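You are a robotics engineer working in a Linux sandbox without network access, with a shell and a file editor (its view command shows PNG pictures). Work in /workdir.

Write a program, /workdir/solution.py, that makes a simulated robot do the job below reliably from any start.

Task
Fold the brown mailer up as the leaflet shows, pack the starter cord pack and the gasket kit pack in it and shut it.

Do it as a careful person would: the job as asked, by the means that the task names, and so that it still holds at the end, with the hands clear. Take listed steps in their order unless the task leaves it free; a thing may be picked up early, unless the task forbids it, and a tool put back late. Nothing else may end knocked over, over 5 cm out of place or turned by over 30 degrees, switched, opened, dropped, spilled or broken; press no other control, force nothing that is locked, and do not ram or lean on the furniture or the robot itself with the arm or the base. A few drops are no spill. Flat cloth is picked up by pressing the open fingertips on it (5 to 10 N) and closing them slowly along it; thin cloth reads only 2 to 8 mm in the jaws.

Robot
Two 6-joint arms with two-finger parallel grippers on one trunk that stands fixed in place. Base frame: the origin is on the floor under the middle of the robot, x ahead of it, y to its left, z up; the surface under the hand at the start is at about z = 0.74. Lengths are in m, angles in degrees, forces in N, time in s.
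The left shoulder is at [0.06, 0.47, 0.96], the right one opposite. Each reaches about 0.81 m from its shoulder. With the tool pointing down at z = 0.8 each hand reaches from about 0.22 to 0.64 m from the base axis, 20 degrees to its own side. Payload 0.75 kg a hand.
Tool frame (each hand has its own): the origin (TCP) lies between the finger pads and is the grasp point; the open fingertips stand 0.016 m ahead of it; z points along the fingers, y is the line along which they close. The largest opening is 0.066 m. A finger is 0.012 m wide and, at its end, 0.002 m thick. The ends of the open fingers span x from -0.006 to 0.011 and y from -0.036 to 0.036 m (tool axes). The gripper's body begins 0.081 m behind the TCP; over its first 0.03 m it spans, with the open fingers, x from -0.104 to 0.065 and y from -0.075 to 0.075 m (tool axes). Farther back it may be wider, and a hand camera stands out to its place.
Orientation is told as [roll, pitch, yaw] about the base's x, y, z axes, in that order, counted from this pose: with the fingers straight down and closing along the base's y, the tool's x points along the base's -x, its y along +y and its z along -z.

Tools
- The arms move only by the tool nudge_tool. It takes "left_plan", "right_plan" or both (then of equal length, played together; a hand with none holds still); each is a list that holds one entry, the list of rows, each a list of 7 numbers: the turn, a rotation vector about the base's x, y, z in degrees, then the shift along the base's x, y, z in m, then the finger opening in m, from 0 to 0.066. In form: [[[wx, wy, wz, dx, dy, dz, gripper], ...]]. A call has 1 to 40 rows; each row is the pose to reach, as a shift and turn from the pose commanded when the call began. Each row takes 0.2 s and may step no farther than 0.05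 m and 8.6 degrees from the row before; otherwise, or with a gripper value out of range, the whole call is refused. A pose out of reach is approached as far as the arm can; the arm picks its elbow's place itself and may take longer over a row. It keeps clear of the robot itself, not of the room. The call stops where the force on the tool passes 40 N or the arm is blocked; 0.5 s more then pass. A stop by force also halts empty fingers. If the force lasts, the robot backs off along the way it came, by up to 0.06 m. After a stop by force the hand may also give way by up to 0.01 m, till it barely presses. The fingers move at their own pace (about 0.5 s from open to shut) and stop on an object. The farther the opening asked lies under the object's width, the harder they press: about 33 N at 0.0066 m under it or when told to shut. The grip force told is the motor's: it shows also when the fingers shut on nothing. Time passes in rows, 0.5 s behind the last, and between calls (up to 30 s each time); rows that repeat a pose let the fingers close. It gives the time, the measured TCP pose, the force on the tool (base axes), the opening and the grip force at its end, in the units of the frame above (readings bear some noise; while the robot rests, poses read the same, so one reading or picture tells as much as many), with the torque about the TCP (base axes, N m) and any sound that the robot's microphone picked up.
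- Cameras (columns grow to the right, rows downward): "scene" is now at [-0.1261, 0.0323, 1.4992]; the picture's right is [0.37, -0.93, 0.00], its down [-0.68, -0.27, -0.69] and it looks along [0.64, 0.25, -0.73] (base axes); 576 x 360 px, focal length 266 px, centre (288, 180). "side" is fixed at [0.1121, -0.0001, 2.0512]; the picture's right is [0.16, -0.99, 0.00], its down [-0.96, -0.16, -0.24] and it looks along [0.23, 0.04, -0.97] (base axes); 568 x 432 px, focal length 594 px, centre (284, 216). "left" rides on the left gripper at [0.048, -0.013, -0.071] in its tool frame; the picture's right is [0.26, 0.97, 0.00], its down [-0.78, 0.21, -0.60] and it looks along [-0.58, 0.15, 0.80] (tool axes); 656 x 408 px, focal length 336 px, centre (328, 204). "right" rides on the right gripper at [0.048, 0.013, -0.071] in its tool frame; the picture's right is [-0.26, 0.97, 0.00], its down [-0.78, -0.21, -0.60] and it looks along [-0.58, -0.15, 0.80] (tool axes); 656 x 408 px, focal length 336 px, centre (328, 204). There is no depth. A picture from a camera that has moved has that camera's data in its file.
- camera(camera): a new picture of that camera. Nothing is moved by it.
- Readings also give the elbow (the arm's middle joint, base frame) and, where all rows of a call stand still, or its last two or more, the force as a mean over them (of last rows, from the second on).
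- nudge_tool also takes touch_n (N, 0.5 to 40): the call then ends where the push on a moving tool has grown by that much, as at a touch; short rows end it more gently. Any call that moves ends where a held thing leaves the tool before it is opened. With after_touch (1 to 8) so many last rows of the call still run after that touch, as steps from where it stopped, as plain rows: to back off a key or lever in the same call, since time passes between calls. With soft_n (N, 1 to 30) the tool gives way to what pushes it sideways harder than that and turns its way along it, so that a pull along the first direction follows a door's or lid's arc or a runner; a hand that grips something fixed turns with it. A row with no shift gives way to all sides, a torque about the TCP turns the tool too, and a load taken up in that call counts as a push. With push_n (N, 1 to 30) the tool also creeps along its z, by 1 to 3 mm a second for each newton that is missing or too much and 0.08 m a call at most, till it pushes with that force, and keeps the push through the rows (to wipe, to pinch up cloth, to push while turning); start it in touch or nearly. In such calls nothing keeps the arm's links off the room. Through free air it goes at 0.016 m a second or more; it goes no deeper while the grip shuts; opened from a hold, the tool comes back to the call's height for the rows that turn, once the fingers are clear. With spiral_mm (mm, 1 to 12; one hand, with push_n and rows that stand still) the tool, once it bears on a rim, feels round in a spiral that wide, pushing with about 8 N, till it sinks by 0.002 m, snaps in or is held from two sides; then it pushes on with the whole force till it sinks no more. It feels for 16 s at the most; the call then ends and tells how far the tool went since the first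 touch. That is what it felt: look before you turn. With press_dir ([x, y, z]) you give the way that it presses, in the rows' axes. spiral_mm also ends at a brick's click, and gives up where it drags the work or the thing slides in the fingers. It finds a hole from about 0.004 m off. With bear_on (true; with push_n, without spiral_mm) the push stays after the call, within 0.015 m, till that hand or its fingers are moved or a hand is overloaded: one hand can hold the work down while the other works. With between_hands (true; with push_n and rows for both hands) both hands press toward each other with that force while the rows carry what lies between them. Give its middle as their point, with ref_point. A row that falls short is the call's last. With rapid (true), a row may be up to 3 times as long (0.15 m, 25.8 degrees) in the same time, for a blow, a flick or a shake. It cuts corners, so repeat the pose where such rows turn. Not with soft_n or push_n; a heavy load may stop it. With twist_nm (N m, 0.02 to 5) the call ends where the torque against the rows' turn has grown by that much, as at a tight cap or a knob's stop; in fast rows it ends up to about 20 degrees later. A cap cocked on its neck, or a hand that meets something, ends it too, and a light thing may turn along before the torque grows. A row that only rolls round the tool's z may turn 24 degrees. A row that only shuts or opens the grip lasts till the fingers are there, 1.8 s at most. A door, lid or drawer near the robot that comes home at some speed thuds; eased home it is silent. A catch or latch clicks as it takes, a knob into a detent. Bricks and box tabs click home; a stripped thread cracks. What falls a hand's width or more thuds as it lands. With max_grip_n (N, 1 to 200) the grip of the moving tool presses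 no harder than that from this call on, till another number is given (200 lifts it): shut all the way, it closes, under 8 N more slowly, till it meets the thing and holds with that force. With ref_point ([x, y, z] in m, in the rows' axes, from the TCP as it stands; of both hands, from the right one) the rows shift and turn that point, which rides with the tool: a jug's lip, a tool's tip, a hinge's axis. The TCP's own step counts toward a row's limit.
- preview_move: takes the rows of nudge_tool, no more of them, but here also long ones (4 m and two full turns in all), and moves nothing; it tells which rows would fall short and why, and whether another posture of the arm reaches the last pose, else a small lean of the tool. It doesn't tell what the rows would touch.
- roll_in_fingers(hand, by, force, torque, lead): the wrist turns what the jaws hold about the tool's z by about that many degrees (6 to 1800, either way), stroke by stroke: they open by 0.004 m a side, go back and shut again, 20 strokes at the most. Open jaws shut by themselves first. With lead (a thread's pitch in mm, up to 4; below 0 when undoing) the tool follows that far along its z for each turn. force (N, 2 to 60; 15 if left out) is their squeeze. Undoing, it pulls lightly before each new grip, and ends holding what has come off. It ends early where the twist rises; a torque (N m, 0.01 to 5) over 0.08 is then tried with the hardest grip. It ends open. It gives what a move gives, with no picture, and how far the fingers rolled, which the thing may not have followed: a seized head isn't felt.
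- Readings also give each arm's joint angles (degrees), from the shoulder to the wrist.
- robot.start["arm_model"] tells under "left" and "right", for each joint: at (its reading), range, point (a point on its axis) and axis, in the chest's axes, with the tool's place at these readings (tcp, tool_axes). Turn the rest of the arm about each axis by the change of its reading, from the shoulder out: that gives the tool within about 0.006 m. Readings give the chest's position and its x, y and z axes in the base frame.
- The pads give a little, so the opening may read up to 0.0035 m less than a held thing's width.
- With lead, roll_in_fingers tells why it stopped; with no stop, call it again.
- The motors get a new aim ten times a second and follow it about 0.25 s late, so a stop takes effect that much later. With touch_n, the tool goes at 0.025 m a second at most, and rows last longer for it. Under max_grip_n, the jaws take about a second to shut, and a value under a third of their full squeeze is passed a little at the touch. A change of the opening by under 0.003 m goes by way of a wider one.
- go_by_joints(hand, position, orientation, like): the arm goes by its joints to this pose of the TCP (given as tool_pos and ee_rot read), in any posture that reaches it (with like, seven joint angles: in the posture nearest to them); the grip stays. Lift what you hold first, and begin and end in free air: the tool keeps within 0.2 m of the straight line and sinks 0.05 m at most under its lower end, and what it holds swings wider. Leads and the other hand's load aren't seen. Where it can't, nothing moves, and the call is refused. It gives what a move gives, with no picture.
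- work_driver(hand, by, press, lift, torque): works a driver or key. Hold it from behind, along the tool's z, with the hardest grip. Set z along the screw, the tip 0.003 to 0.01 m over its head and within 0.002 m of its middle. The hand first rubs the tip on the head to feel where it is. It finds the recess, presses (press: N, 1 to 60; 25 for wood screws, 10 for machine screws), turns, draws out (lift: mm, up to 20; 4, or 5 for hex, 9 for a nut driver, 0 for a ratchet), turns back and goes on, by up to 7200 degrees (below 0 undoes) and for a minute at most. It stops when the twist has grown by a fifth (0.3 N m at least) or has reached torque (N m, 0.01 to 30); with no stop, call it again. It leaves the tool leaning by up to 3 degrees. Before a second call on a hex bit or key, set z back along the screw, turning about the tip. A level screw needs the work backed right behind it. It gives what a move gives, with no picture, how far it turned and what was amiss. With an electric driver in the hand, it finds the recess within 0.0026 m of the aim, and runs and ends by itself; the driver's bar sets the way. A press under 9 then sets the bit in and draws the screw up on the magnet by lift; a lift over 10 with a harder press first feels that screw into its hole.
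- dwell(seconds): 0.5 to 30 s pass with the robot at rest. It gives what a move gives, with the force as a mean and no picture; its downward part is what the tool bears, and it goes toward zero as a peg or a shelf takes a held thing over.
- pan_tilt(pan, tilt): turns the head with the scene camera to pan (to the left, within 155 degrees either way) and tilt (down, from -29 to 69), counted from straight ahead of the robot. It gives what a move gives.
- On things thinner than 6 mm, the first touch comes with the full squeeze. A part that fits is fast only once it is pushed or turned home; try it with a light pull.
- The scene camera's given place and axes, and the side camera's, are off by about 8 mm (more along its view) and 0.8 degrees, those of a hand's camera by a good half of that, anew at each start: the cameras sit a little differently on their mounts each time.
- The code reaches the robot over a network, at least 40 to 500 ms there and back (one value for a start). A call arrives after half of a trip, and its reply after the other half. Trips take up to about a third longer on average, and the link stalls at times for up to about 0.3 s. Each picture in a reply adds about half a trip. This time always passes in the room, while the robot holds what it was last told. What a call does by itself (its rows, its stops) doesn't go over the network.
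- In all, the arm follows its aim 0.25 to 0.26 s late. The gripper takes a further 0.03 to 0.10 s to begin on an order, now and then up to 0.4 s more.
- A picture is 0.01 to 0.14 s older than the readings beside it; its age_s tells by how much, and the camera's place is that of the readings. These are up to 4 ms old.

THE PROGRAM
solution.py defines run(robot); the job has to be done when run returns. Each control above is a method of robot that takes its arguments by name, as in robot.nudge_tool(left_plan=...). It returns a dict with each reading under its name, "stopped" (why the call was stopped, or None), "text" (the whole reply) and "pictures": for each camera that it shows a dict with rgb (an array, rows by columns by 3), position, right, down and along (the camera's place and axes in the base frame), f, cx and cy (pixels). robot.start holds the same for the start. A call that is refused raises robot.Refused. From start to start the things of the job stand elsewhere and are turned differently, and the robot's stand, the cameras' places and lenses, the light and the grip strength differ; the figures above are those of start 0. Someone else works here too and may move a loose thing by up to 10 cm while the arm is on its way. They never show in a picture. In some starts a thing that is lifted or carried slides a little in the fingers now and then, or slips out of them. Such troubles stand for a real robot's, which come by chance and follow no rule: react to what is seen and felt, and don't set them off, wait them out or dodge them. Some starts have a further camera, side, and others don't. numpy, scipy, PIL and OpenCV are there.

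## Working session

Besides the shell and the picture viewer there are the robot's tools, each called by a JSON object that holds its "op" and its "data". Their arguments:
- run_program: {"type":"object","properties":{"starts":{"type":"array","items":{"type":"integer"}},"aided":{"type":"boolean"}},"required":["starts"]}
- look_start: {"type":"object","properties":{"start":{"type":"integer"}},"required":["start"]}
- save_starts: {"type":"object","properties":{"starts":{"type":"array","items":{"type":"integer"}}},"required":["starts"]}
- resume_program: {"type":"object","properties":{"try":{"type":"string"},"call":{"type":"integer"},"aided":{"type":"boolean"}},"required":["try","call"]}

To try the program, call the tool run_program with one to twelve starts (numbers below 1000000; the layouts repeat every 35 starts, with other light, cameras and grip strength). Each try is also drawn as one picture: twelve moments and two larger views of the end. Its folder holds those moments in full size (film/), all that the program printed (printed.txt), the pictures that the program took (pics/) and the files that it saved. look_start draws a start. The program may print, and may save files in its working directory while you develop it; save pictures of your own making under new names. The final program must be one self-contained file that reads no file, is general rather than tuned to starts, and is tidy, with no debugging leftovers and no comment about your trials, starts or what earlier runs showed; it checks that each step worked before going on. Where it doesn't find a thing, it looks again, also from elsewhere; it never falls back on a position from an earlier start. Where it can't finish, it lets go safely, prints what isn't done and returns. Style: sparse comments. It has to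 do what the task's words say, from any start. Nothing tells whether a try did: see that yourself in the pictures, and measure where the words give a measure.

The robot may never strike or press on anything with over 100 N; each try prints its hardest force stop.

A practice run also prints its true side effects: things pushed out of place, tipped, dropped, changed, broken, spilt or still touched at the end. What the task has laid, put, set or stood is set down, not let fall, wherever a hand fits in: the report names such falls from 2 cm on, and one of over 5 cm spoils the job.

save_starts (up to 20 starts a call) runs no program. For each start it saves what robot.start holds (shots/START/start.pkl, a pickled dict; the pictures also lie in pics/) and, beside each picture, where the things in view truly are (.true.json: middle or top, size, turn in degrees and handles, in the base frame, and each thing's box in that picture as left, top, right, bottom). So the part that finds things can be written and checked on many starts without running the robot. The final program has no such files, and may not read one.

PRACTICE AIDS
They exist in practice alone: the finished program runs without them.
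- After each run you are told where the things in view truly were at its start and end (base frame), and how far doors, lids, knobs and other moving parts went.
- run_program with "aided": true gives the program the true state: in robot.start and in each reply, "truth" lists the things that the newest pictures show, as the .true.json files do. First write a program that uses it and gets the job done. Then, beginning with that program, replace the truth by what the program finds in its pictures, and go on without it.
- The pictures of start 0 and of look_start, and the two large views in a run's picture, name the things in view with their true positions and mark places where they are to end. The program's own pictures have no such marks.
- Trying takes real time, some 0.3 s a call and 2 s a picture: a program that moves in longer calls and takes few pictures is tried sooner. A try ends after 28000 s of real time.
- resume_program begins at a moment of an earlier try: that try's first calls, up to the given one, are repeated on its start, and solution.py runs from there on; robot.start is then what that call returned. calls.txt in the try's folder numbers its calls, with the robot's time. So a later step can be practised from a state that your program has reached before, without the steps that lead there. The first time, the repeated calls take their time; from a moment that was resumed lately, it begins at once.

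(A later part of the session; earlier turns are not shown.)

```bash
cd /workdir/dev; cat job.py
```

```text
from functools import partial

NAME = {1: "left", -1: "right"}
SIDE = {1: "L", -1: "R"}
FLAP = {s: tuple(k + SIDE[s] for k in ("outer", "top", "inner")) for s in SIDE}
WALL = {1: "back", -1: "front"}
HOME = np.array([0.395, 0.0, 0.0])
# heading, tilt and roll of the hand, the camera's distance and the wrist's branch, for the calibration pictures
SIGHTS = [(-25, 20, -40, 0.26, 0), (0, 25, 80, 0.27, 0), (105, 30, 110, 0.3, 0), (55, 10, -30, 0.24, 0), (-5, 70, -130, 0.3, 0),
          (75, 50, -160, 0.3, 1), (-35, 55, -90, 0.26, 1), (-20, 70, -170, 0.3, 1)]
GRASP = pose([0, 0, 0], rot("y", 10) @ DOWN) @ pose([-0.003, 0, -0.0145], np.eye(3))


def cos(a):
    return np.cos(np.radians(a))


def sin(a):
    return np.sin(np.radians(a))


def leaning(way, tilt, camera):
    """Fingers tilted along this way and closing in that plane, with the hand's camera to the given side."""
    d = unit([way[0], way[1], 0])
    R = tool(d * sin(tilt) - UP * cos(tilt), -d * cos(tilt) - UP * sin(tilt))
    return R if R[:, 0] @ camera > 0 else R @ rot("z", 180)


def tip_at(p, R, gap=0.0, finger=0):
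    return pose(np.asarray(p) - R @ [0.0033, finger * (gap / 2 + 0.001), 0.0156], R)


def back_off(T, d):
    return shift(T, -d * T[:3, 2])


def ear_of(e, s):
    return WALL[e][0] + "ear" + SIDE[s]


class Bench:
    """What is known of the mailer and the packs, and the hands' moves among them."""

    def __init__(self, rig):
        self.rig, self.arms = rig, {s: rig.arms[h] for s, h in NAME.items()}
        self.B, self.angles = None, {k: 0.0 for k in PANELS if k != "base"}
        self.packs, self.holding, self.carried = {}, {}, None

    def point(self, x, y, z):
        return apply(self.B, np.array([x, y, z - 1.5]) / 1000)

    def way(self, x, y):
        return self.B[:3, :3] @ unit([x, y, 0])

    def on(self, panel, x, y, z=0, **angles):
        return apply(self.B @ fold({**self.angles, **angles})[panel], np.array([x, y, z]) / 1000)

    def tip(self, s, finger=0):
        return apply(self.arms[s].at, [0.0033, finger * (self.arms[s].gap / 2 + 0.001), 0.0156])

    def near(self, goal, far, turn):
        off = place(self.B) - goal
        return np.hypot(*off[:2]) < far and abs(off[2]) < turn

    def go(self, s, poses, grip=None, **options):
        if self.rig.move(**{NAME[s]: poses}, grip=None if grip is None else {NAME[s]: grip}, **options):
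            raise Failed(f"the {NAME[s]} hand was stopped")

    def both(self, poses, grip=None, **options):
        if self.rig.move(**{h: poses(s) for s, h in NAME.items()}, grip=None if grip is None else dict.fromkeys(HANDS, grip), **options):
            raise Failed("the hands were stopped")

    def fly(self, s, T, grip=None, load=None, flip=False):
        """Takes a hand through free air to a pose or a posture."""
        arm, other = self.arms[s], self.arms[-s]
        self.let_go(s)
        centres, radii = spheres(other, other.q, other.grip)
        balls = np.vstack([np.column_stack([centres[0], radii])] + [[*apply(P, [x, 0, -0.015]), 0.034] for k, P in self.packs.items() if k != self.carried for x in (-0.025, 0.025)])
        room = Room({} if self.B is None else placed(self.B, self.angles), balls)
        if T.ndim == 2 and not arm.reaches(T, flip):
            raise Failed(f"the {arm.name} hand can't reach {np.round(T[:3, 3], 2)}")
        way = room.route(arm, arm.joints_for(T, flip) if T.ndim == 2 else T, max(arm.grip, grip or 0), load)
        if min(q[4] * np.sign(arm.q[4]) for q in way + [arm.q]) < 15:
            for q in way:
                self.rig.jump(arm.name, q)
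            way = way[-1:]
        self.go(s, [arm.true(q) for q in way], grip, by_joints=True, step=0.045, turn=8)

    def confirm(self):
        """Makes sure, just before a touch, that the mailer is still where it was."""
        before = place(self.B)
        self.observe("confirm")
        if not self.near(before, 0.008, 3):
            raise Failed("the mailer has been moved")

    def let_go(self, s):
        if s in self.holding:
            T = self.holding.pop(s)
            self.go(s, [shift(T, 0.006 * UP), back_off(T, 0.09)], step=0.02)

    def review(self, tag, *creases):
        self.rest(*(s for s in NAME if s not in self.holding))
        self.observe(tag, *creases)

    def rest(self, *sides):
        for s in sides:
            if np.abs(self.arms[s].q - REST).max() > 4 or self.arms[s].grip < OPEN:
                self.fly(s, REST)
                self.go(s, self.arms[s].aim, OPEN)

    def hold(self, s, p, R):
        """Pins the mailer to the table with the shut fingers."""
        T = tip_at(p, R)
        self.fly(s, shift(T, 0.04 * UP), 0)
        self.confirm()
        self.go(s, shift(T, 0.01 * UP), step=0.015)
        self.go(s, [T, self.arms[s].pressing(T, -14 * UP)], step=0.005, hold=1)
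        self.holding[s] = T

    def eased(self, s, p, R):
        """R, rolled as far as the wrist needs with the hand's camera toward the lid."""
        roll = (self.arms[s].joints_for(tip_at(p, R))[5] - 90) % 360 - 270
        return R @ rot("z", -s * max(0, -163 - roll))

    def survey(self):
        """Finds the flat mailer, and calibrates arms and cameras on it."""
        rig = self.rig
        self.rest(1, -1)
        rig.head(0, 34)
        B = flat(0.36, 0.08, 0)
        views = rig.look("scene", *HANDS)
        for chosen in (views[:1], views[1:]):
            move, score = seek(chosen, "card", placed(B, {}), B[:3, 3], 0.24, 66, 0.016)
            if score > 0.3:
                break
        else:
            raise Failed("no flat mailer in sight")
        self.B, views = move @ B, views[1:]
        for s, arm in self.arms.items():
            x, y, z = self.point(50, 0, 0)
            for heading, tilt, roll, far, flip in SIGHTS:
                R = rot("z", s * (heading - 90)) @ rot("y", -tilt) @ DOWN @ rot("z", s * roll)
                T = pose([x, s * max(s * y + 0.04, -0.1), z] - R @ apply(arm.mount, far * unit([0, -0.25, 1])), R)
                if arm.reaches(T, flip):
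                    self.fly(s, T, flip=flip)
                    views += rig.look(arm.name)
            self.rest(s)
            arm.mount = find_mount(arm.name, [v for v in views if v.camera == arm.name], arm.gap)[1]
        for swing in (12, 0):
            fits = [(v, register(rig.locate(v), placed(self.B, {}), swing)) for v in views]
            sights = [(v.camera, v.postures[v.camera][0], inv(v.pose) @ self.B, info) for v, info in fits if info is not None]
            if min(sum(h == sight[0] for sight in sights) for h in HANDS) < 4:
                raise Failed("too few clear views of the mailer")
            blank, misses = calibrate(rig.arms, sights, place(self.B))
            self.B = flat(*blank)
        self.st(1, f"calibrated {len(sights)}/{len(views)} {np.median(misses):.1f} {misses.max():.1f}")
        for arm in self.arms.values():
            arm.aim = arm.at


class Job(Bench):
    def lift(self, s, edge, d, length, camera, force):
        """Raises a flat flap: a fingertip pushes on its edge and carries it up by friction."""
        arm, R = self.arms[s], leaning(d, 8, camera)
        f = -np.sign(R[:, 1] @ d)

        def T(p, push=0, down=0):
            return arm.pressing(tip_at(p, R, OPEN, f), push * d - down * UP)

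        edge = np.r_[edge[:2], TABLE + 0.0003]
        out = edge - 0.008 * d
        self.fly(s, T(out + 0.05 * UP), OPEN)
        self.go(s, T(out + 0.008 * UP), step=0.015)
        self.go(s, [T(out), T(out, 0, 3), T(edge, 3, 3.5), T(edge, force + 1, 4)], step=0.004)
        self.st(s, "pushed", f)
        p = self.tip(s, f)
        arc = [T(p + length * ((1 - cos(t)) * d + sin(t) * UP), force * cos(t) + 0.5 * sin(t), 5 * sin(t) - 0.5 * cos(t)) for t in range(0, 56, 4)]
        self.go(s, [T(p, force, 1)] + arc, step=0.004)
        self.st(s, "lifted", f)
        self.go(s, [shift(arm.at, 0.02 * UP - 0.015 * d), shift(arm.at, 0.03 * UP - 0.04 * d)], step=0.015)

    def drag(self, goal):
        """Slides the flat mailer to the goal under a fingertip of each hand."""
        start = place(self.B)
        end = goal + [0, 0, 5 * np.clip((goal[2] - start[2]) / 20, -1, 1)]

        def touch(s, spot, f, z):
            R = rot("z", f[2] - (start[2] + goal[2]) / 2) @ leaning([0.5, -s], 18, [-1, 0, 0])
            return tip_at(apply(flat(*f), np.array([spot[0], spot[1] * s, z - 1.5]) / 1000), R)

        def margin(s, spot):
            poses = np.array([touch(s, spot, f, 0) for f in (start, end)])
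            wrists = np.linalg.norm(poses[:, :3, 3] - HAND * poses[:, :3, 2] - shoulder(NAME[s]), axis=1)
            return min(poses[:, 0, 3].min() - 0.29, 0.54 - poses[:, 0, 3].max(), 0.58 - wrists.max(), wrists.min() - 0.25, 0)

        def T(s, f, z, force=0):
            return self.arms[s].pressing(touch(s, spots[s], f, z), -force * UP)

        choices = [(10, 85), (10, 135), (10, 200), (40, 135), (40, 205), (85, 85), (85, 125), (140, 75), (180, 110), (-30, 205)]
        spots = {s: max(choices, key=partial(margin, s)) for s in NAME}
        self.rest(1, -1)
        for s in NAME:
            self.fly(s, T(s, start, 50), 0)
        self.confirm()
        self.both(lambda s: T(s, start, 15))
        self.both(lambda s: [T(s, start, 3), T(s, start, 3, 5)], step=0.005)
        self.both(lambda s: [T(s, start + (end - start) * t, 3, 5) for t in np.linspace(0, 1, 7)[1:]], step=0.01, turn=5)
        self.both(lambda s: [T(s, end, 3), T(s, end, 60)])
        self.B = flat(*goal)

    def wall(self, e, s, goal):
        """Raises the back (e = 1) or front wall by the ear on side s, and brings the mailer to the goal on the way."""
        wall, ear, arm = WALL[e], ear_of(e, s), self.arms[s]

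        def handle(B, t, bend=None):
            R = tool([-e * sin(38), -s * cos(38), 0], [0, 0, e * s])
            bend = np.interp(t, [0, 30, 60, 90, 120, 150], [50, 38, 22, 0, -18, -27]) if bend is None else bend
            return B @ fold({wall: t, ear: bend})[ear] @ pose(np.array([96 * e, 129 * s, 0]) / 1000, R)

        def under(y, z):
            return tip_at(self.point(88 * e, y * s, z), H[:3, :3], OPEN, -e * s)

        def at(t):
            return flat(*(start + (goal - start) * np.clip((t - first - 20) / max(120 - first, 20), 0, 1)))

        first = self.angles[wall] if self.angles[wall] > 15 else 0
        if first:
            H = handle(self.B, first, max(self.angles[ear], np.interp(first, [15, 60], [35, -10])))
            self.fly(s, back_off(H, 0.06), 0.05)
            self.confirm()
            self.go(s, H, step=0.015)
        else:
            if -s not in self.holding:
                self.hold(-s, self.point(30 * e, -35 * s, 3), leaning(self.way(0.2 + 0.1 * e, s), 20 + 5 * e, self.way(-1, 0)))
                self.observe("held")
            if self.angles[ear] < 14:
                self.lift(s, self.point(82 * e, 141.5 * s, 0), self.way(0, -s), 0.0515, self.way(-1, 0), 7)
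                self.angles[ear] = 21
                self.observe("ear lifted", ear)
                if self.angles[ear] < 8:
                    raise Failed("the ear stayed flat")
            H = handle(self.B, 0)
            self.fly(s, under(170, 50), OPEN)
            self.go(s, [under(155, 7), under(132, 6), shift(H, e * s * H[:3, 1] * 0.031)], step=0.01)
        start = place(self.B)
        self.go(s, [H], [0], step=0.006, hold=3)
        self.st(s, "gripped")
        if arm.gap < 0.001:
            raise Failed("the fingers missed the ear")
        self.rest(-s)
        self.go(s, [handle(at(t), t) for t in np.arange(152, first, -8)[::-1]], step=0.01, turn=6)
        self.st(s, wall)
        self.rig.wait(10)
        self.go(s, [handle(at(180), t) for t in np.linspace(152, 108, 6)[1:]], step=0.01, turn=6)
        self.st(s, "return")
        H = handle(at(180), 108)
        self.go(s, H, 0.04, hold=2)
        self.go(s, back_off(H, 0.06))
        self.st(s, "off")
        self.B = at(180)
        self.angles.update({wall: 86, ear: 0})

    def slide(self, s, goal):
        """Slides the mailer to the goal by its front wall."""
        grip = fold(self.angles)["front"] @ pose(np.array([-108, 35 * s, 0]) / 1000, tool([1, 0, 0], [0, 0, s]))
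        self.rest(-s)
        self.fly(s, back_off(self.B @ grip, 0.05), 0.04)
        self.confirm()
        self.go(s, self.B @ grip, step=0.015)
        self.go(s, self.B @ grip, 0, hold=3)
        self.st(s, "gripped")
        self.B = flat(*goal)
        self.go(s, self.B @ grip, step=0.012, turn=5)
        self.go(s, self.B @ grip, 0.03, hold=2)
        self.go(s, back_off(self.B @ grip, 0.05))
        self.st(s, "slid")

    def hold_inside(self, s):
        if s not in self.holding:
            self.rest(-s)
            self.hold(s, self.point(-15, 25 * s, 3), leaning(self.way(0, -s), 24, self.way(1, 0)))
            self.observe("held inside")

    def ear(self, e, s):
        """Sweeps an ear in, far past square so that it stays."""
        name = ear_of(e, s)
        headings = [22, 20, 18, 20, 24] if e > 0 else [-3, 0, -3, -14, -24]

        def T(t):
            a, tilt = (np.interp(t, [-20, 45, 100, 140, 172], v) for v in (headings, [45, 47, 50, 50, 49]))
            return tip_at(self.on(name, 70 * e, 134 * s, -5, **{name: t}), leaning(self.way(sin(a), -s * cos(a)), tilt, self.way(1, 0)))

        self.hold_inside(-s)
        first = self.angles[name] - 22
        self.fly(s, shift(T(first), 0.06 * self.way(0, s) + 0.05 * UP), 0)
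        self.go(s, [shift(T(first), 0.025 * self.way(0, s)), T(first)], step=0.015)
        self.go(s, [T(t) for t in np.linspace(first, 155, 19)[1:]], step=0.008)
        self.st(s, name)
        self.rig.wait(6)
        self.go(s, [T(t) for t in np.linspace(155, 65, 8)[1:]], step=0.012)
        self.go(s, shift(T(65), 0.05 * self.way(0, s) + 0.04 * UP))
        self.st(s, "off")
        self.angles[name] = 88

    def straighten(self, e, s):
        """Pulls a wall upright by its ear."""
        wall, ear = WALL[e], ear_of(e, s)
        R = rot(self.way(0, -1), 20 + 8 * e) @ leaning(self.way(0, -s), 10, self.way(1, 0))

        def T(t):
            p = self.on(ear, 98 * e, 120 * s, **{wall: t, ear: 90})
            return tip_at(p, self.eased(s, p, rot(self.way(0, -e), t - 85) @ R))

        self.hold_inside(-s)
        first = self.angles[wall]
        self.fly(s, back_off(T(first), 0.05), 0.03)
        self.go(s, T(first), step=0.015)
        self.go(s, T(first), 0, hold=3)
        self.st(s, "gripped")
        self.go(s, [T(t) for t in np.linspace(first, 96, 6)[1:]], hold=2)
        self.st(s, "pulled")
        self.go(s, T(96), 0.03, hold=2)
        self.go(s, back_off(T(96), 0.05))
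        self.st(s, "off")
        self.angles[wall] = 86

    def on_flap(self, s, angles, depth, tilt=24, gap=0.0, force=0, off=0):
        """The pose and opening with which the leading finger bears on a side flap, its tip that far from the free edge."""
        d, lean = self.way(0, -s), max(sum(angles), 89)
        along, across = sin(lean) * UP - cos(lean) * d, sin(lean) * d + cos(lean) * UP
        p = self.on(FLAP[s][2], -12, 223.4 * s, -3.5, **dict(zip(FLAP[s], angles))) - depth * along - off * across
        p[2] = max(p[2], TABLE + 0.004)
        R = self.eased(s, p, rot(self.way(0, -1), np.interp(sum(angles), [150, 220], [0, 16])) @ leaning(d, tilt, self.way(1, 0)))
        if gap is None:
            gap = min(OPEN, ((p - self.point(0, 94.7 * s, 0)) @ d - 0.001) / cos(tilt))
        return self.arms[s].pressing(tip_at(p, R, gap, np.sign(R[:, 1] @ d)), force * across), gap

    def flap(self, s):
        return np.array([self.angles[k] for k in FLAP[s]])

    def side(self, s):
        """Stands an outer wall up and rolls its inner wall over the ears."""
        T = partial(self.on_flap, s)

        def begin(depth, gap=0.0):
            first = T(self.flap(s), depth, gap=gap, off=0.018)[0]
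            self.fly(s, shift(first, 0.03 * UP), gap)
            self.go(s, first, step=0.015)
            return self.flap(s)

        def through(steps, **options):
            self.go(s, *zip(*steps), step=0.007, **options)
            self.st(s, "through", s)

        def expect(*angles):
            self.angles.update(zip(FLAP[s], angles))

        self.hold_inside(-s)
        if self.flap(s).sum() < 11:
            self.lift(s, self.point(0, 223.4 * s, 0), self.way(0, -s), 0.064, self.way(1, 0), 5.5)
            expect(0, 2, 14)
            self.observe("side lifted", FLAP[s][2])
            if self.flap(s).sum() < 10:
                raise Failed("the side stayed flat")
        if self.flap(s)[0] < 35:
            now = begin(0.012)
            through(T(np.maximum(now, a), 0.012) for a in [now, (5, 5, 22), (16, 8, 22), (30, 10, 23), (45, 11, 24), (60, 12, 26), (75, 13, 27), (90, 13, 28)])
            through([T((70, 8, 22), 0.012), T((50, 3, 16), 0.012), T((45, 3, 16), 0.012, off=0.02)])
            expect(47, 3, 15)
            self.review("side stood", FLAP[s][0])
        # the upper of the two close creases yields only to a push right next to them
        now = begin(0.048)
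        up, over = np.array([90, now[1] + 5, now[2] + 6]), np.array([90, 72, now[2] + 6])
        rest = np.array([52, 35, now[2]])
        through([T(a, 0.048) for a in np.linspace(now, up, 5)] + [T(a, 0.048, force=7) for a in np.linspace(up, over, 7)[1:]], hold=5)
        through([T(a, 0.048) for a in np.linspace(over, rest, 4)[1:]] + [T(rest, 0.048, off=0.025)])
        expect(*rest)
        self.review("side creased", FLAP[s][0])
        now = begin(0.014, OPEN)
        up = np.array([90, now[1] + 10, now[2] + 4])
        through(T(a, 0.014, gap=OPEN) for a in np.linspace(now, up, 5))
        rolls = np.linspace(up[1] + up[2], max(143, up[1] + up[2]), 7)[1:]
        tops = np.minimum(np.interp(rolls, [60, 110, 143], [42, 82, 93]), rolls - up[2])
        steps = [T((90, t, r - t), np.interp(r, [80, 143], [0.014, 0.01]), np.interp(r, [80, 100, 143], [24, 22, 8]), OPEN if r < 80 else None) for r, t in zip(rolls, tops)]
        poses, gaps = zip(*steps, (self.astride_side(s, 3, 18, 0.032), 0.032), (self.astride_side(s, -3, 11, 0.026), 0.026))
        self.rig.clicks = 0
        self.rig.move(**{NAME[s]: poses}, grip={NAME[s]: gaps}, step=0.006, hold=2)
        self.st(s, "down", -s)
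        self.pinch(s)
        expect(90, 80, 99)

    def astride_side(self, s, tilt, z, gap=0.01):
        p, d = self.point(-10, 94.5 * s, z), self.way(0, -s)
        R = self.eased(s, p, rot(self.way(0, -1), 16) @ leaning(d, tilt, self.way(1, 0)))
        return tip_at(p, R, gap, -np.sign(R[:, 1] @ d))

    def pinch(self, s):
        """Squeezes the double wall, rocking it so that the tabs ride over the base, and pushes them into their slots."""
        h, rig, T = NAME[s], self.rig, partial(self.astride_side, s)
        z = (self.tip(s, -s)[2] - TABLE) * 1000
        if z > 36:
            raise Failed("the side didn't roll over")
        for _ in range(3):
            rig.move(**{h: [T(-3, z, 0.022), T(0, z, 0.016), T(4, z), T(0, z)]}, grip={h: 0}, step=0.003, turn=1.5, hold=1, max_grip_n=200)
            self.st(s, "squeezed", -s)
            rig.move(**{h: T(0, z - 1)}, grip={h: 0}, hold=5, max_grip_n=8)
            rig.move(**{h: T(0, z - 13)}, step=0.004, hold=5)
            self.st(s, "pushed", -s)
            if rig.clicks >= 2:
                break
        self.go(s, T(0, z), 0.035, hold=3, max_grip_n=200)
        self.go(s, back_off(T(0, z), 0.08))
        self.st(s, "off", -s)

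    def pick(self, s):
        """Grips the pack of side s, and gives its pose."""

        def facing():
            return min((self.packs[s] @ flat(0, 0, a, 0) for a in (0, 180)), key=lambda P: abs(self.arms[s].joints_for(P @ GRASP)[5] + 20))

        for _ in range(3):
            P = facing()
            self.fly(s, shift(P @ GRASP, 0.05 * UP), OPEN)
            self.observe(f"over pack {s}")
            if apart(P, facing())[0] < 0.01:
                break
        P = facing()
        self.go(s, [shift(P @ GRASP, 0.03 * UP), P @ GRASP], step=0.012)
        self.go(s, P @ GRASP, 0, hold=3)
        self.st(s, "gripped")
        if abs(self.arms[s].gap - PACKS[s][1]) > 0.007:
            raise Failed("the fingers missed the pack")
        self.carried = s
        return P

    def set_down(self, s, P, rise):
        self.go(s, P @ GRASP, step=0.012, hold=1)
        self.st(s, "down")
        self.go(s, P @ GRASP, PACKS[s][1] + 0.007, hold=2)
        self.go(s, shift(P @ GRASP, rise * UP), step=0.02)
        self.packs[s], self.carried = P, None

    def park(self, s, x, y):
        """Moves a pack out of the way, just clear of the table."""
        P = self.pick(s)
        goal = flat(x, y, 180, P[2, 3])
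        self.go(s, shift(P @ GRASP, 0.014 * UP), step=0.01)
        self.go(s, shift(goal @ GRASP, 0.014 * UP), by_joints=True)
        self.set_down(s, goal, 0.05)

    def pack(self, s):
        """Puts the pack of side s into that side of the mailer."""
        P = self.pick(s)
        self.go(s, shift(P @ GRASP, 0.09 * UP))
        spot = flat(0.0065 - 0.0015 * s, 0.031 * s, 180, PACKS[s][2] / 2 + 0.002)
        for _ in range(3):
            before = place(self.B)
            self.fly(s, shift(self.B @ spot @ GRASP, 0.085 * UP), load=0.055)
            self.observe(f"carried {s}")
            if self.near(before, 0.005, 3):
                break
        self.set_down(s, self.B @ spot, 0.08)

    def crease_tuck(self, s=1):
        """Bends the tuck flap over by a twist of the wrist, bearing down so that the mailer stays put."""

        def T(t):
            R = tool([-cos(60), -s * sin(60), 0], [0, 0, s])
            return self.B @ fold({**self.angles, "lid": -0.1 * t, "tuck": t})["tuck"] @ pose(np.array([266, 52 * s, 0]) / 1000, R)

        self.fly(s, back_off(T(0), 0.06), 0.045)
        self.confirm()
        self.go(s, T(0), step=0.015)
        self.go(s, T(0), 0, hold=3)
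        self.st(s, "gripped")
        self.go(s, [self.arms[s].pressing(T(t), -6 * UP) for t in np.linspace(0, 108, 15)[1:]])
        self.st(s, "twisted")
        self.rig.wait(4)
        self.go(s, [T(t) for t in np.linspace(108, 60, 5)[1:]])
        self.go(s, T(60), 0.03, hold=2)
        self.go(s, back_off(T(60), 0.06))
        self.st(s, "off")
        self.angles["tuck"] = 58

    def by_wing(self, s, lid, wing, yaw, push=0, down=0):
        gap = 0.002 + 0.02 * np.tan(np.radians(max(wing - yaw, 0)))
        p = self.on("wing" + SIDE[s], 178, 118 * s, -2.2, lid=lid, **{"wing" + SIDE[s]: wing})
        d = self.way(sin(yaw), -s * cos(yaw))
        R = tool(d * sin(72) - UP * cos(72), np.cross(UP, d))
        T = tip_at(p, R, gap, s)
        return self.arms[s].pressing(T, push * self.way(0, -s) - down * UP) if push or down else T

    def astride(self, lid, tuck=None, off=0):
        """The left hand's pose and opening with one fingertip on the lid and the other on the tuck flap, or level ahead of it."""
        P = self.on("lid", 193.3, 15, -1.5, lid=lid)
        Q = P - OPEN * self.way(1, 0) if tuck is None else self.on("tuck", 265.3, 15, -1.5, lid=lid, tuck=tuck)
        y = unit(P - Q)
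        R = tool(np.cross(y, self.way(0, -1)) * cos(22) + self.way(0, -1) * sin(22), y)
        return back_off(pose((P + Q) / 2 - R @ [-0.0015, 0, 0.0156], R), off), min(OPEN, np.linalg.norm(P - Q))

    def shut(self):
        """Leads both wings down into the mailer, then the tuck flap, and presses the lid home."""
        T, lid = self.by_wing, self.angles["lid"]

        def through(*steps, **options):
            self.go(1, *zip(*[self.astride(*x) for x in steps]), step=0.005, turn=4, hold=1, **options)
            self.st(1, f"astride{steps[-1]}")

        def leave(s, yaw):
            self.go(s, T(s, 44, 87, yaw), 0.026, hold=3, max_grip_n=200)
            self.go(s, shift(T(s, 44, 87, yaw), -0.05 * self.way(sin(yaw), -s * cos(yaw))), step=0.015)
            self.st(s, "left wing")

        for s in NAME:
            self.fly(s, back_off(T(s, lid, 0, 0), 0.05), 0.04, flip=True)
        self.confirm()
        self.both(lambda s: T(s, lid, 0, 0), step=0.015)
        self.both(lambda s: T(s, lid, 0, 0), 0, hold=3)
        self.st(1, "gripped"), self.st(-1, "gripped")
        self.both(lambda s: [T(s, lid * (1 - t / 82), t, t) for t in np.linspace(0, 82, 9)[1:]])
        self.both(lambda s: [T(s, 0, 88, 82, 3), T(s, 0, 94, 82, 6)], step=0.003, hold=2, max_grip_n=10)
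        self.st(1, "pushed"), self.st(-1, "pushed")
        self.both(lambda s: [T(s, t, 94, 82, 6, 2) for t in np.linspace(0, 44, 13)[1:]], step=0.005, hold=1)
        self.both(lambda s: T(s, 44, 87, 82.5 - 4.5 * s, 0, 2), step=0.004, hold=2)
        self.st(1, "eased"), self.st(-1, "eased")
        leave(1, 78)
        self.angles.update(lid=37, wingL=85, wingR=87)
        self.observe("wings in", "lid", "tuck")
        lid, tuck = self.angles["lid"], self.angles["tuck"]
        self.fly(1, self.astride(lid, tuck, 0.04)[0], OPEN)
        self.observe("over lid")
        through((lid, tuck, 0.008), (lid, tuck + 4))
        leave(-1, 87)
        self.rest(-1)
        self.observe("astride")
        through((lid + 4, 70), (lid + 8, 80), (lid + 10, 92), (lid + 12, 103), (60, 103), (66, 103), (70, 101))
        self.observe("tucked")
        through((72,))
        through((80,), (88,), (94,), (98,))
        self.rig.wait(10)
        through((88,), (75,))
        self.go(1, shift(self.arms[1].aim, 0.05 * UP))
        self.angles.update(lid=90, tuck=88, wingL=89, wingR=89)
```

```bash
cd /workdir/dev; cat main.py dev.py e32.py data.py t56.py mock.py; cat sum.sh
```

```text
class Packer(Job):
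    def until(self, done, action, *creases, ready=None, tries=4):
        """Repeats an action, looking at the given creases after each try, till it has had its effect."""
        for _ in range(tries):
            if done():
                return
            if ready:
                ready()
            try:
                action()
            except Failed as trouble:
                print("Trying again:", trouble)
                self.withdraw()
            self.review("after", *creases)
        if not done():
            raise Failed("it didn't work in several tries")

    def withdraw(self):
        self.carried = None
        for s, arm in self.arms.items():
            if s not in self.holding and np.abs(arm.q - REST).max() > 4:
                self.rig.move(**{arm.name: arm.aim}, grip={arm.name: min(OPEN, arm.gap + 0.025)}, hold=2, max_grip_n=200)
                self.rig.move(**{arm.name: back_off(arm.aim, 0.05)})

    def clear_table(self):
        reach = max(apply(F, SLABS[k].corners)[:, 1].max() for k, F in placed(self.B, self.angles).items())
        x, y, _ = place(self.packs[1])
        self.until(lambda: self.packs[1][1, 3] > 0.37, lambda: self.park(1, np.clip(x, 0.33, 0.48), max(0.4, reach + 0.075)))
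        y = min(-0.295, self.packs[-1][1, 3])
        self.until(lambda: self.packs[-1][1, 3] < (-0.285 if self.packs[-1][0, 3] > 0.51 else -0.36), lambda: self.park(-1, 0.525, y))

    def raise_walls(self, e):
        if e < 0:
            self.m = 1 if place(self.B)[2] > 0 else -1
        m = self.m
        aslant = np.array([0.335, 0.02 * m, 35 * m])

        def ready():
            self.clear_table()
            if e < 0:
                self.until(lambda: self.near(aslant, 0.015, 6) or self.angles["front"] > 15, lambda: self.drag(aslant))
            else:
                self.until(lambda: self.near(aslant, 0.035, 14) or self.angles["back"] > 15, lambda: self.slide(-m, aslant + [0.005, 0, 0]))

        goal = aslant + [0.005, 0, 0] if e < 0 else np.array([0.4, -0.01 * m, 9 * m])
        self.until(lambda: self.angles[WALL[e]] > 75, lambda: self.wall(e, e * m, goal), WALL[e], ear_of(e, e * m), ready=ready, tries=6)

    def centre(self):
        self.until(lambda: self.near(HOME, 0.018, 5), lambda: self.slide(-1 if self.B[1, 3] < -0.03 or self.B[1, 3] < 0.03 and self.m > 0 else 1, HOME))

    def make_room(self):
        self.clear_table()
        self.centre()

    def ears(self):
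        for s in (-1, 1):
            for e in (1, -1):
                self.until(lambda: self.angles[ear_of(e, s)] > 78, lambda: self.ear(e, s), ear_of(e, s), WALL[e], ready=self.make_room)

    def square(self):
        for e in (-1, 1):
            self.until(lambda: self.angles[WALL[e]] > 83.5, lambda: self.straighten(e, 1), WALL[e], ready=self.make_room)

    def roll(self, s):
        self.until(lambda: self.flap(s)[0] > 84 and self.flap(s).sum() > 255, lambda: self.side(s), FLAP[s][0], ready=self.make_room)

    def put_in(self, s):
        self.rest(1, -1)
        self.observe("before pack")
        self.until(lambda: np.abs(apply(inv(self.B), self.packs[s][:3, 3])).max() < 0.06, lambda: self.pack(s), ready=self.centre)

    def crease(self):
        self.until(lambda: self.angles["tuck"] > 45, self.crease_tuck, "tuck", ready=self.centre)

    def close(self):
        self.until(lambda: self.angles["lid"] > 85, self.shut, "lid", "tuck", "wingL", "wingR", ready=self.centre, tries=1)

    def steps(self):
        return [("find the mailer", self.survey), ("find the packs", lambda: self.observe("start")),
                ("raise the front wall", lambda: self.raise_walls(-1)), ("raise the back wall", lambda: self.raise_walls(1)),
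                ("fold the ears in", self.ears), ("square the walls", self.square),
                ("roll the left side", lambda: self.roll(1)), ("roll the right side", lambda: self.roll(-1)),
                ("pack the starter cord", lambda: self.put_in(1)), ("pack the gasket kit", lambda: self.put_in(-1)),
                ("crease the tuck flap", self.crease), ("shut the lid", self.close)]

import sys, builtins, pickle, glob, traceback
_out = open('out.txt', 'w')
def print(*a, **k):
    builtins.print(*a, **k, file=_out, flush=True)
np.set_printoptions(suppress=True,linewidth=200)
SHORT = {'front wall':'front','back wall':'back','lid':'lid','tuck flap':'tuck'}
for _s,_S in (('left','L'),('right','R')):
    SHORT.update({_s+' front ear':'fear'+_S,_s+' back ear':'bear'+_S,_s+' outer wall':'outer'+_S,_s+' wall top':'top'+_S,_s+' inner wall':'inner'+_S,_s+' lid wing':'wing'+_S})
class Proxy:
    def __init__(p,robot):
        p.robot,p.start,p.Refused,p.log,p.job=robot,robot.start,robot.Refused,[],None
        p.T=dict(A={},B=None,packs={},C=np.eye(4),step=0,tilt=0,fresh={}); p.tag=None; p.take(robot.start)
    def take(p,r):
        for t in r.get('truth') or []:
            n=t['name']
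            if 'now' in t: k=SHORT.get(n[13:],n); p.T['A'][k]=t['now']; p.T['fresh'][k]=len(p.log)
            if n=='brown mailer': p.T['B']=flat(*t['centre'][:2],t['yaw']+90); p.T['tilt']=t['tilt']
            for s,m in ((1,'starter cord pack'),(-1,'gasket kit pack')):
                if n==m: p.T['packs'][s]=flat(*t['centre'][:2],t['yaw'],t['centre'][2]); p.T['fresh'][s]=t['tilt']
    def snap(p):
        j=p.job
        if j and p.log: p.log[-1]['state']=pickle.dumps(({k:v for k,v in j.__dict__.items() if k not in('rig','arms','views')},{h:a.__dict__ for h,a in j.rig.arms.items()},{k:v for k,v in j.rig.__dict__.items() if k not in('robot','arms','r')},p.T))
    def __getattr__(p,name):
        def call(**kw):
            p.snap()
            try: r=getattr(p.robot,name)(**kw)
            except p.Refused as e: print(f'#{len(p.log)} REFUSED',name,str(e)[:100]); raise
            p.log.append(dict({**(p.job.rig.r if name=='camera' else {}),**r},cam=kw.get('camera'),tag=p.tag)); p.take(r)
            if name!='camera': p.log[-1].pop('pictures',0)
            if r.get('stopped') or 'out of reach' in r['text']: print(f'#{len(p.log)} STOP',(r['stopped'] or 'out of reach')[:110])
            return r
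        return call
    def save(p):
        p.snap(); P=[(i,{**e['pictures'][e['cam']],'rgb':cv2.imencode('.png',np.asarray(e['pictures'][e['cam']]['rgb'],np.uint8))[1]}) for i,e in enumerate(p.log) if e.get('cam') and 'pictures' in e]
        for k in range(0,len(P),60): pickle.dump(dict(P[k:k+60]),open(f'pics{k//60}.pkl','wb'))
        pickle.dump([{k:v for k,v in e.items() if k!='pictures'} for e in p.log],open('lite.pkl','wb'))
def fest(a):
    J=jacobian(a.name,a.q)[:3]; return np.linalg.solve(J@np.diag(1/SPRING)@J.T,a.aim[:3,3]-a.at[:3,3])
_f=lambda v,n=0:'('+','.join(f'%.{n}f'%x for x in v)+')'
def _st(j,s,tag='',f=0):
    p=j.rig.robot; T=p.T; a=j.arms[s]; r=j.rig.r
    tip=apply(inv(j.B),j.tip(s,f))*1000+[0,0,1.5]; last=p.__dict__.setdefault('last',{})
    ch=' '.join(f'{k}={v:.0f}' for k,v in sorted(T['A'].items()) if abs(v-last.get(k,0))>1.5); last.update({k:v for k,v in T['A'].items() if abs(v-last.get(k,0))>1.5})
    box='' if T['B'] is None else 'box'+_f(place(inv(j.B)@T['C']@T['B'])*[1e3,1e3,1])+(f" t{T['tilt']}" if T['tilt'] else '')
    print(f'#{len(p.log)}',tag,a.name[0],'tip',_f(tip),'push',_f(j.B[:3,:3].T@fest(a)),'F%.0f'%np.linalg.norm(r[a.name+'_ft_force']),'g%.0f'%(a.gap*1000),box,ch,'click'*r['text'].partition('heard:')[2].count('click'))
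Bench.st=_st
def _truth_observe(j,tag='',*doubt):
    p=j.rig.robot; T=p.T; p.tag=tag; p.T['doubt']=doubt
    j.rig.look('scene',*HANDS)
    p.snap(); p.log[-1]['before']=p.log[-1]['state']; p.tag=None
    j.B=T['C']@T['B']; j.angles.update(T['A'])
    for s in T['packs']:
        if s!=j.carried: j.packs[s]=T['C']@T['packs'][s]
    last=p.__dict__.setdefault('last',{})
    ch=' '.join(f'{k}={v:.0f}' for k,v in sorted(T['A'].items()) if abs(v-last.get(k,0))>1.5); last.update(T['A'])
    print(f'#{len(p.log)} OBS',tag,_f(place(j.B)*[1e3,1e3,1]),ch)
def devrun(robot,first=None,last=99,extra=None):
    p=Proxy(robot); j=p.job=Packer(Rig(p))
    if robot.start['time']>0:
        n,k=open('/workdir/dev/resume.txt').read().split()[:2]
        p.log=pickle.load(open(f'/workdir/runs/{n}/lite.pkl','rb'))[:int(k)]
        J,A,R,p.T=pickle.loads(p.log[-1]['state']); j.__dict__.update(J); j.rig.__dict__.update(R); p.take(robot.start)
        for h in HANDS: j.rig.arms[h].__dict__.update(A[h],q=j.rig.arms[h].q)
        print('resumed',n,k,robot.start['time'],p.log[-1]['time'])
        for h,a in j.rig.arms.items(): j.rig.command(h,a.cmd)
    try:
        if extra: extra(j)
        for i,(name,step) in enumerate(j.steps()):
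            if (p.T['step'] if first is None else first)<=i<=last:
                p.T['step']=i; print(f'== #{len(p.log)} {i} {name} t={j.rig.r["time"]:.0f}'); step()
                if i==0 and p.T['B'] is not None: p.T['C']=j.B@inv(p.T['B'])
        else: print('DONE',j.rig.r['time'])
    except Exception:
        print('FAILED',' < '.join(f'{f.name}:{f.lineno}' for f in traceback.extract_tb(sys.exc_info()[2])[::-1][:6]),repr(sys.exc_info()[1]))
    finally: p.save()
Bench.observe=_truth_observe
def run(robot): devrun(robot)
from lib import *
import pickle,glob
def load(run,n):
    d=f'/workdir/runs/{run:03d}_start{n}/'
    if os.path.exists(d+'log.pkl'): return pickle.load(open(d+'log.pkl','rb'))
    L=pickle.load(open(d+'lite.pkl','rb'))
    for f in glob.glob(d+'pics*.pkl'):
        for i,p in pickle.load(open(f,'rb')).items(): L[i]['pictures']={L[i]['cam']:{**p,'rgb':cv2.imdecode(p['rgb'],1)}}
    return L
def pics(L,cam=None,tag=None):
    return [e for e in L if e.get('cam') and (cam is None or e['cam']==cam) and (tag is None or e['tag']==tag)]
def bgr(e): return np.ascontiguousarray(np.asarray(e['pictures'][e['cam']]['rgb'])[...,::-1]).astype(np.uint8)
S62=[15,8,17,11,12,10,0,1,20,31,32,6]
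from data import *; from sheet import sheet
import sys
L=load(int(sys.argv[1]),int(sys.argv[2]))
obs=[i for i,e in enumerate(L) if 'before' in e]
print([(i+1,L[i]['tag']) for i in obs])
ims=[];lab=[]
for c in map(int,sys.argv[3:]):
    for e in L[c-3:c]: ims.append(bgr(e)); lab.append(f"{c} {e['tag']} {e['cam']}")
sheet(ims,3,600,labels=lab)
import sys,os,time
os.makedirs('/tmp/mock',exist_ok=True); os.chdir('/tmp/mock')
exec(open('/workdir/solution.py').read())
class Mock:
    class Refused(Exception): pass
    def __init__(s,x,y,yaw):
        s.C={h:pose([.35,.18*SIGN[h],1.03],DOWN) for h in HANDS}; s.flip=dict.fromkeys(HANDS,False); s.g=dict.fromkeys(HANDS,.066); s.t=0; s.B=flat(x,y,yaw); s.job=None
        s.packs={1:flat(.45,.31,30,.7495),-1:flat(.45,-.26,70,.749)}; s.A={}; s.n=0; s.start=s.read()
    def q(s,h):
        q=ik(h,s.C[h],s.flip[h]); return q+sag(q)
    def read(s,text=''):
        r=dict(stopped=None,text=text,time=s.t); s.n+=1
        for h in HANDS:
            q=s.q(h); T=fk(h,q)[0]
            r.update({h+'_tool_pos':T[:3,3],h+'_ee_rot':to_rpy(T[:3,:3]),h+'_joint angles':np.insert(q,2,0),h+'_finger_gap':s.g[h],h+'_ft_force':np.zeros(3),h+'_grasp_force':0})
        return r
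    def sync(s):
        j=s.job
        if j.B is not None and j.rig.robot.__dict__.get('T',{}).get('step',1)>0: s.B=j.B; s.A=dict(j.angles)
        s.packs.update(j.packs)
    def nudge_tool(s,left_plan=None,right_plan=None,**o):
        assert not(left_plan and right_plan) or len(left_plan[0])==len(right_plan[0])
        for h,p in zip(HANDS,(left_plan,right_plan)):
            if p:
                R=np.array([[0]*7]+p[0]); assert 1<len(R)<=41 and np.linalg.norm(np.diff(R[:,3:6],axis=0),axis=1).max()<=.05 and 0<=R[:,6].min() and R[:,6].max()<=.066
                r=Rot.from_rotvec(R[:,:3],degrees=True); assert np.degrees((r[1:]*r[:-1].inv()).magnitude()).max()<=8.6
                s.C[h]=pose(s.C[h][:3,3]+R[-1,3:6],r[-1].as_matrix()@s.C[h][:3,:3]); n=len(R)
                low=s.C[h][2,3]<.93; s.g[h]=max(R[-1,6],.002*low)
                for k,P in list(s.packs.items()):
                    if np.linalg.norm(P[:3,3]-s.C[h][:3,3])<.048 and R[-1,6]==0 and k==SIGN[h]: s.held=(h,k)
                if getattr(s,'held',(0,))[0]==h:
                    k=s.held[1]; s.packs[k]=fk(h,s.q(h))[0]@inv(GRASP); s.g[h]=max(s.g[h],PACKS[k][1]-.002)
                    if R[-1,6]>.05: del s.held
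        s.t+=.5+.2*n; return s.read('heard: click, click' if o.get('max_grip_n')==8 else '')
    def go_by_joints(s,hand,position,orientation,like): s.C[hand]=pose(position,from_rpy(orientation)); s.flip[hand]=like[5]<0; s.t+=2; return s.read()
    def dwell(s,seconds): s.t+=seconds; return s.read()
    def pan_tilt(s,pan,tilt): return s.read()
    def camera(s,camera):
        s.sync(); s.n+=1
        if camera=='scene': P=pose([-.13,0,1.49],rot('y',34)@np.array([[0,0,1],[-1,0,0],[0,-1,0.]])); H,W,f=360,576,266
        else: P=fk(camera,s.q(camera))[0]@MOUNT[camera]; H,W,f=408,656,336
        pic=dict(rgb=np.full((H,W,3),150,np.uint8),position=P[:3,3],right=P[:3,0],down=P[:3,1],along=P[:3,2],f=f,cx=W/2,cy=H/2)
        v=View(pic,np.ones(3,np.float32)); polys=[(apply(F,SLABS[k].corners),np.array((225,185,135))*(.75+.25*abs(F[2,2]))) for k,F in placed(s.B,s.A).items()]
        polys+=[(apply(F,SLABS[k].corners),(40,120,50) if k>0 else (50,80,170)) for k,F in s.packs.items()]
        if camera!='scene': polys+=[(apply(P@inv(MOUNT[camera]),(np.vstack([FINGER,FINGER[[0,4]]+[0,0,-.02]])+[0,s.g[camera]/2,0])*[1,k,1]),(40,40,40)) for k in (1,-1)]
        for X,c in polys:
            m=np.zeros((H,W),np.uint8); v.paint(m,X); pic['rgb'][m>0]=c
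        tr=[dict(name='brown mailer',centre=s.B[:3,3],yaw=place(s.B)[2]-90,tilt=0)]+[dict(name=m,centre=s.packs[k][:3,3],yaw=place(s.packs[k])[2],tilt=0) for k,m in ((1,'starter cord pack'),(-1,'gasket kit pack'))]
        tr+=[dict(name='brown mailer '+n,now=s.A.get(k,0)) for n,k in globals().get('SHORT',{}).items()]
        return dict(text='',pictures={camera:pic},truth=tr)
m=Mock(.33,.04,float(sys.argv[1]) if sys.argv[1:] else 10)
_i=Bench.__init__
def _j(self,rig): _i(self,rig); m.job=self
Bench.__init__=_j
t0=time.time(); run(m); sys.stdout.write(f'mock {m.n} calls {m.t:.0f} s sim, {time.time()-t0:.0f} s real\n')
#!/bin/bash
for d in /workdir/runs/$1_*; do echo "--- $(basename $d)"; grep -E "STOP|Trying|FAILED|DONE|Not done" $d/out.txt | cut -c1-150; grep == $d/out.txt | tail -1; tail -${2:-2} $d/out.txt | cut -c1-200; done
```

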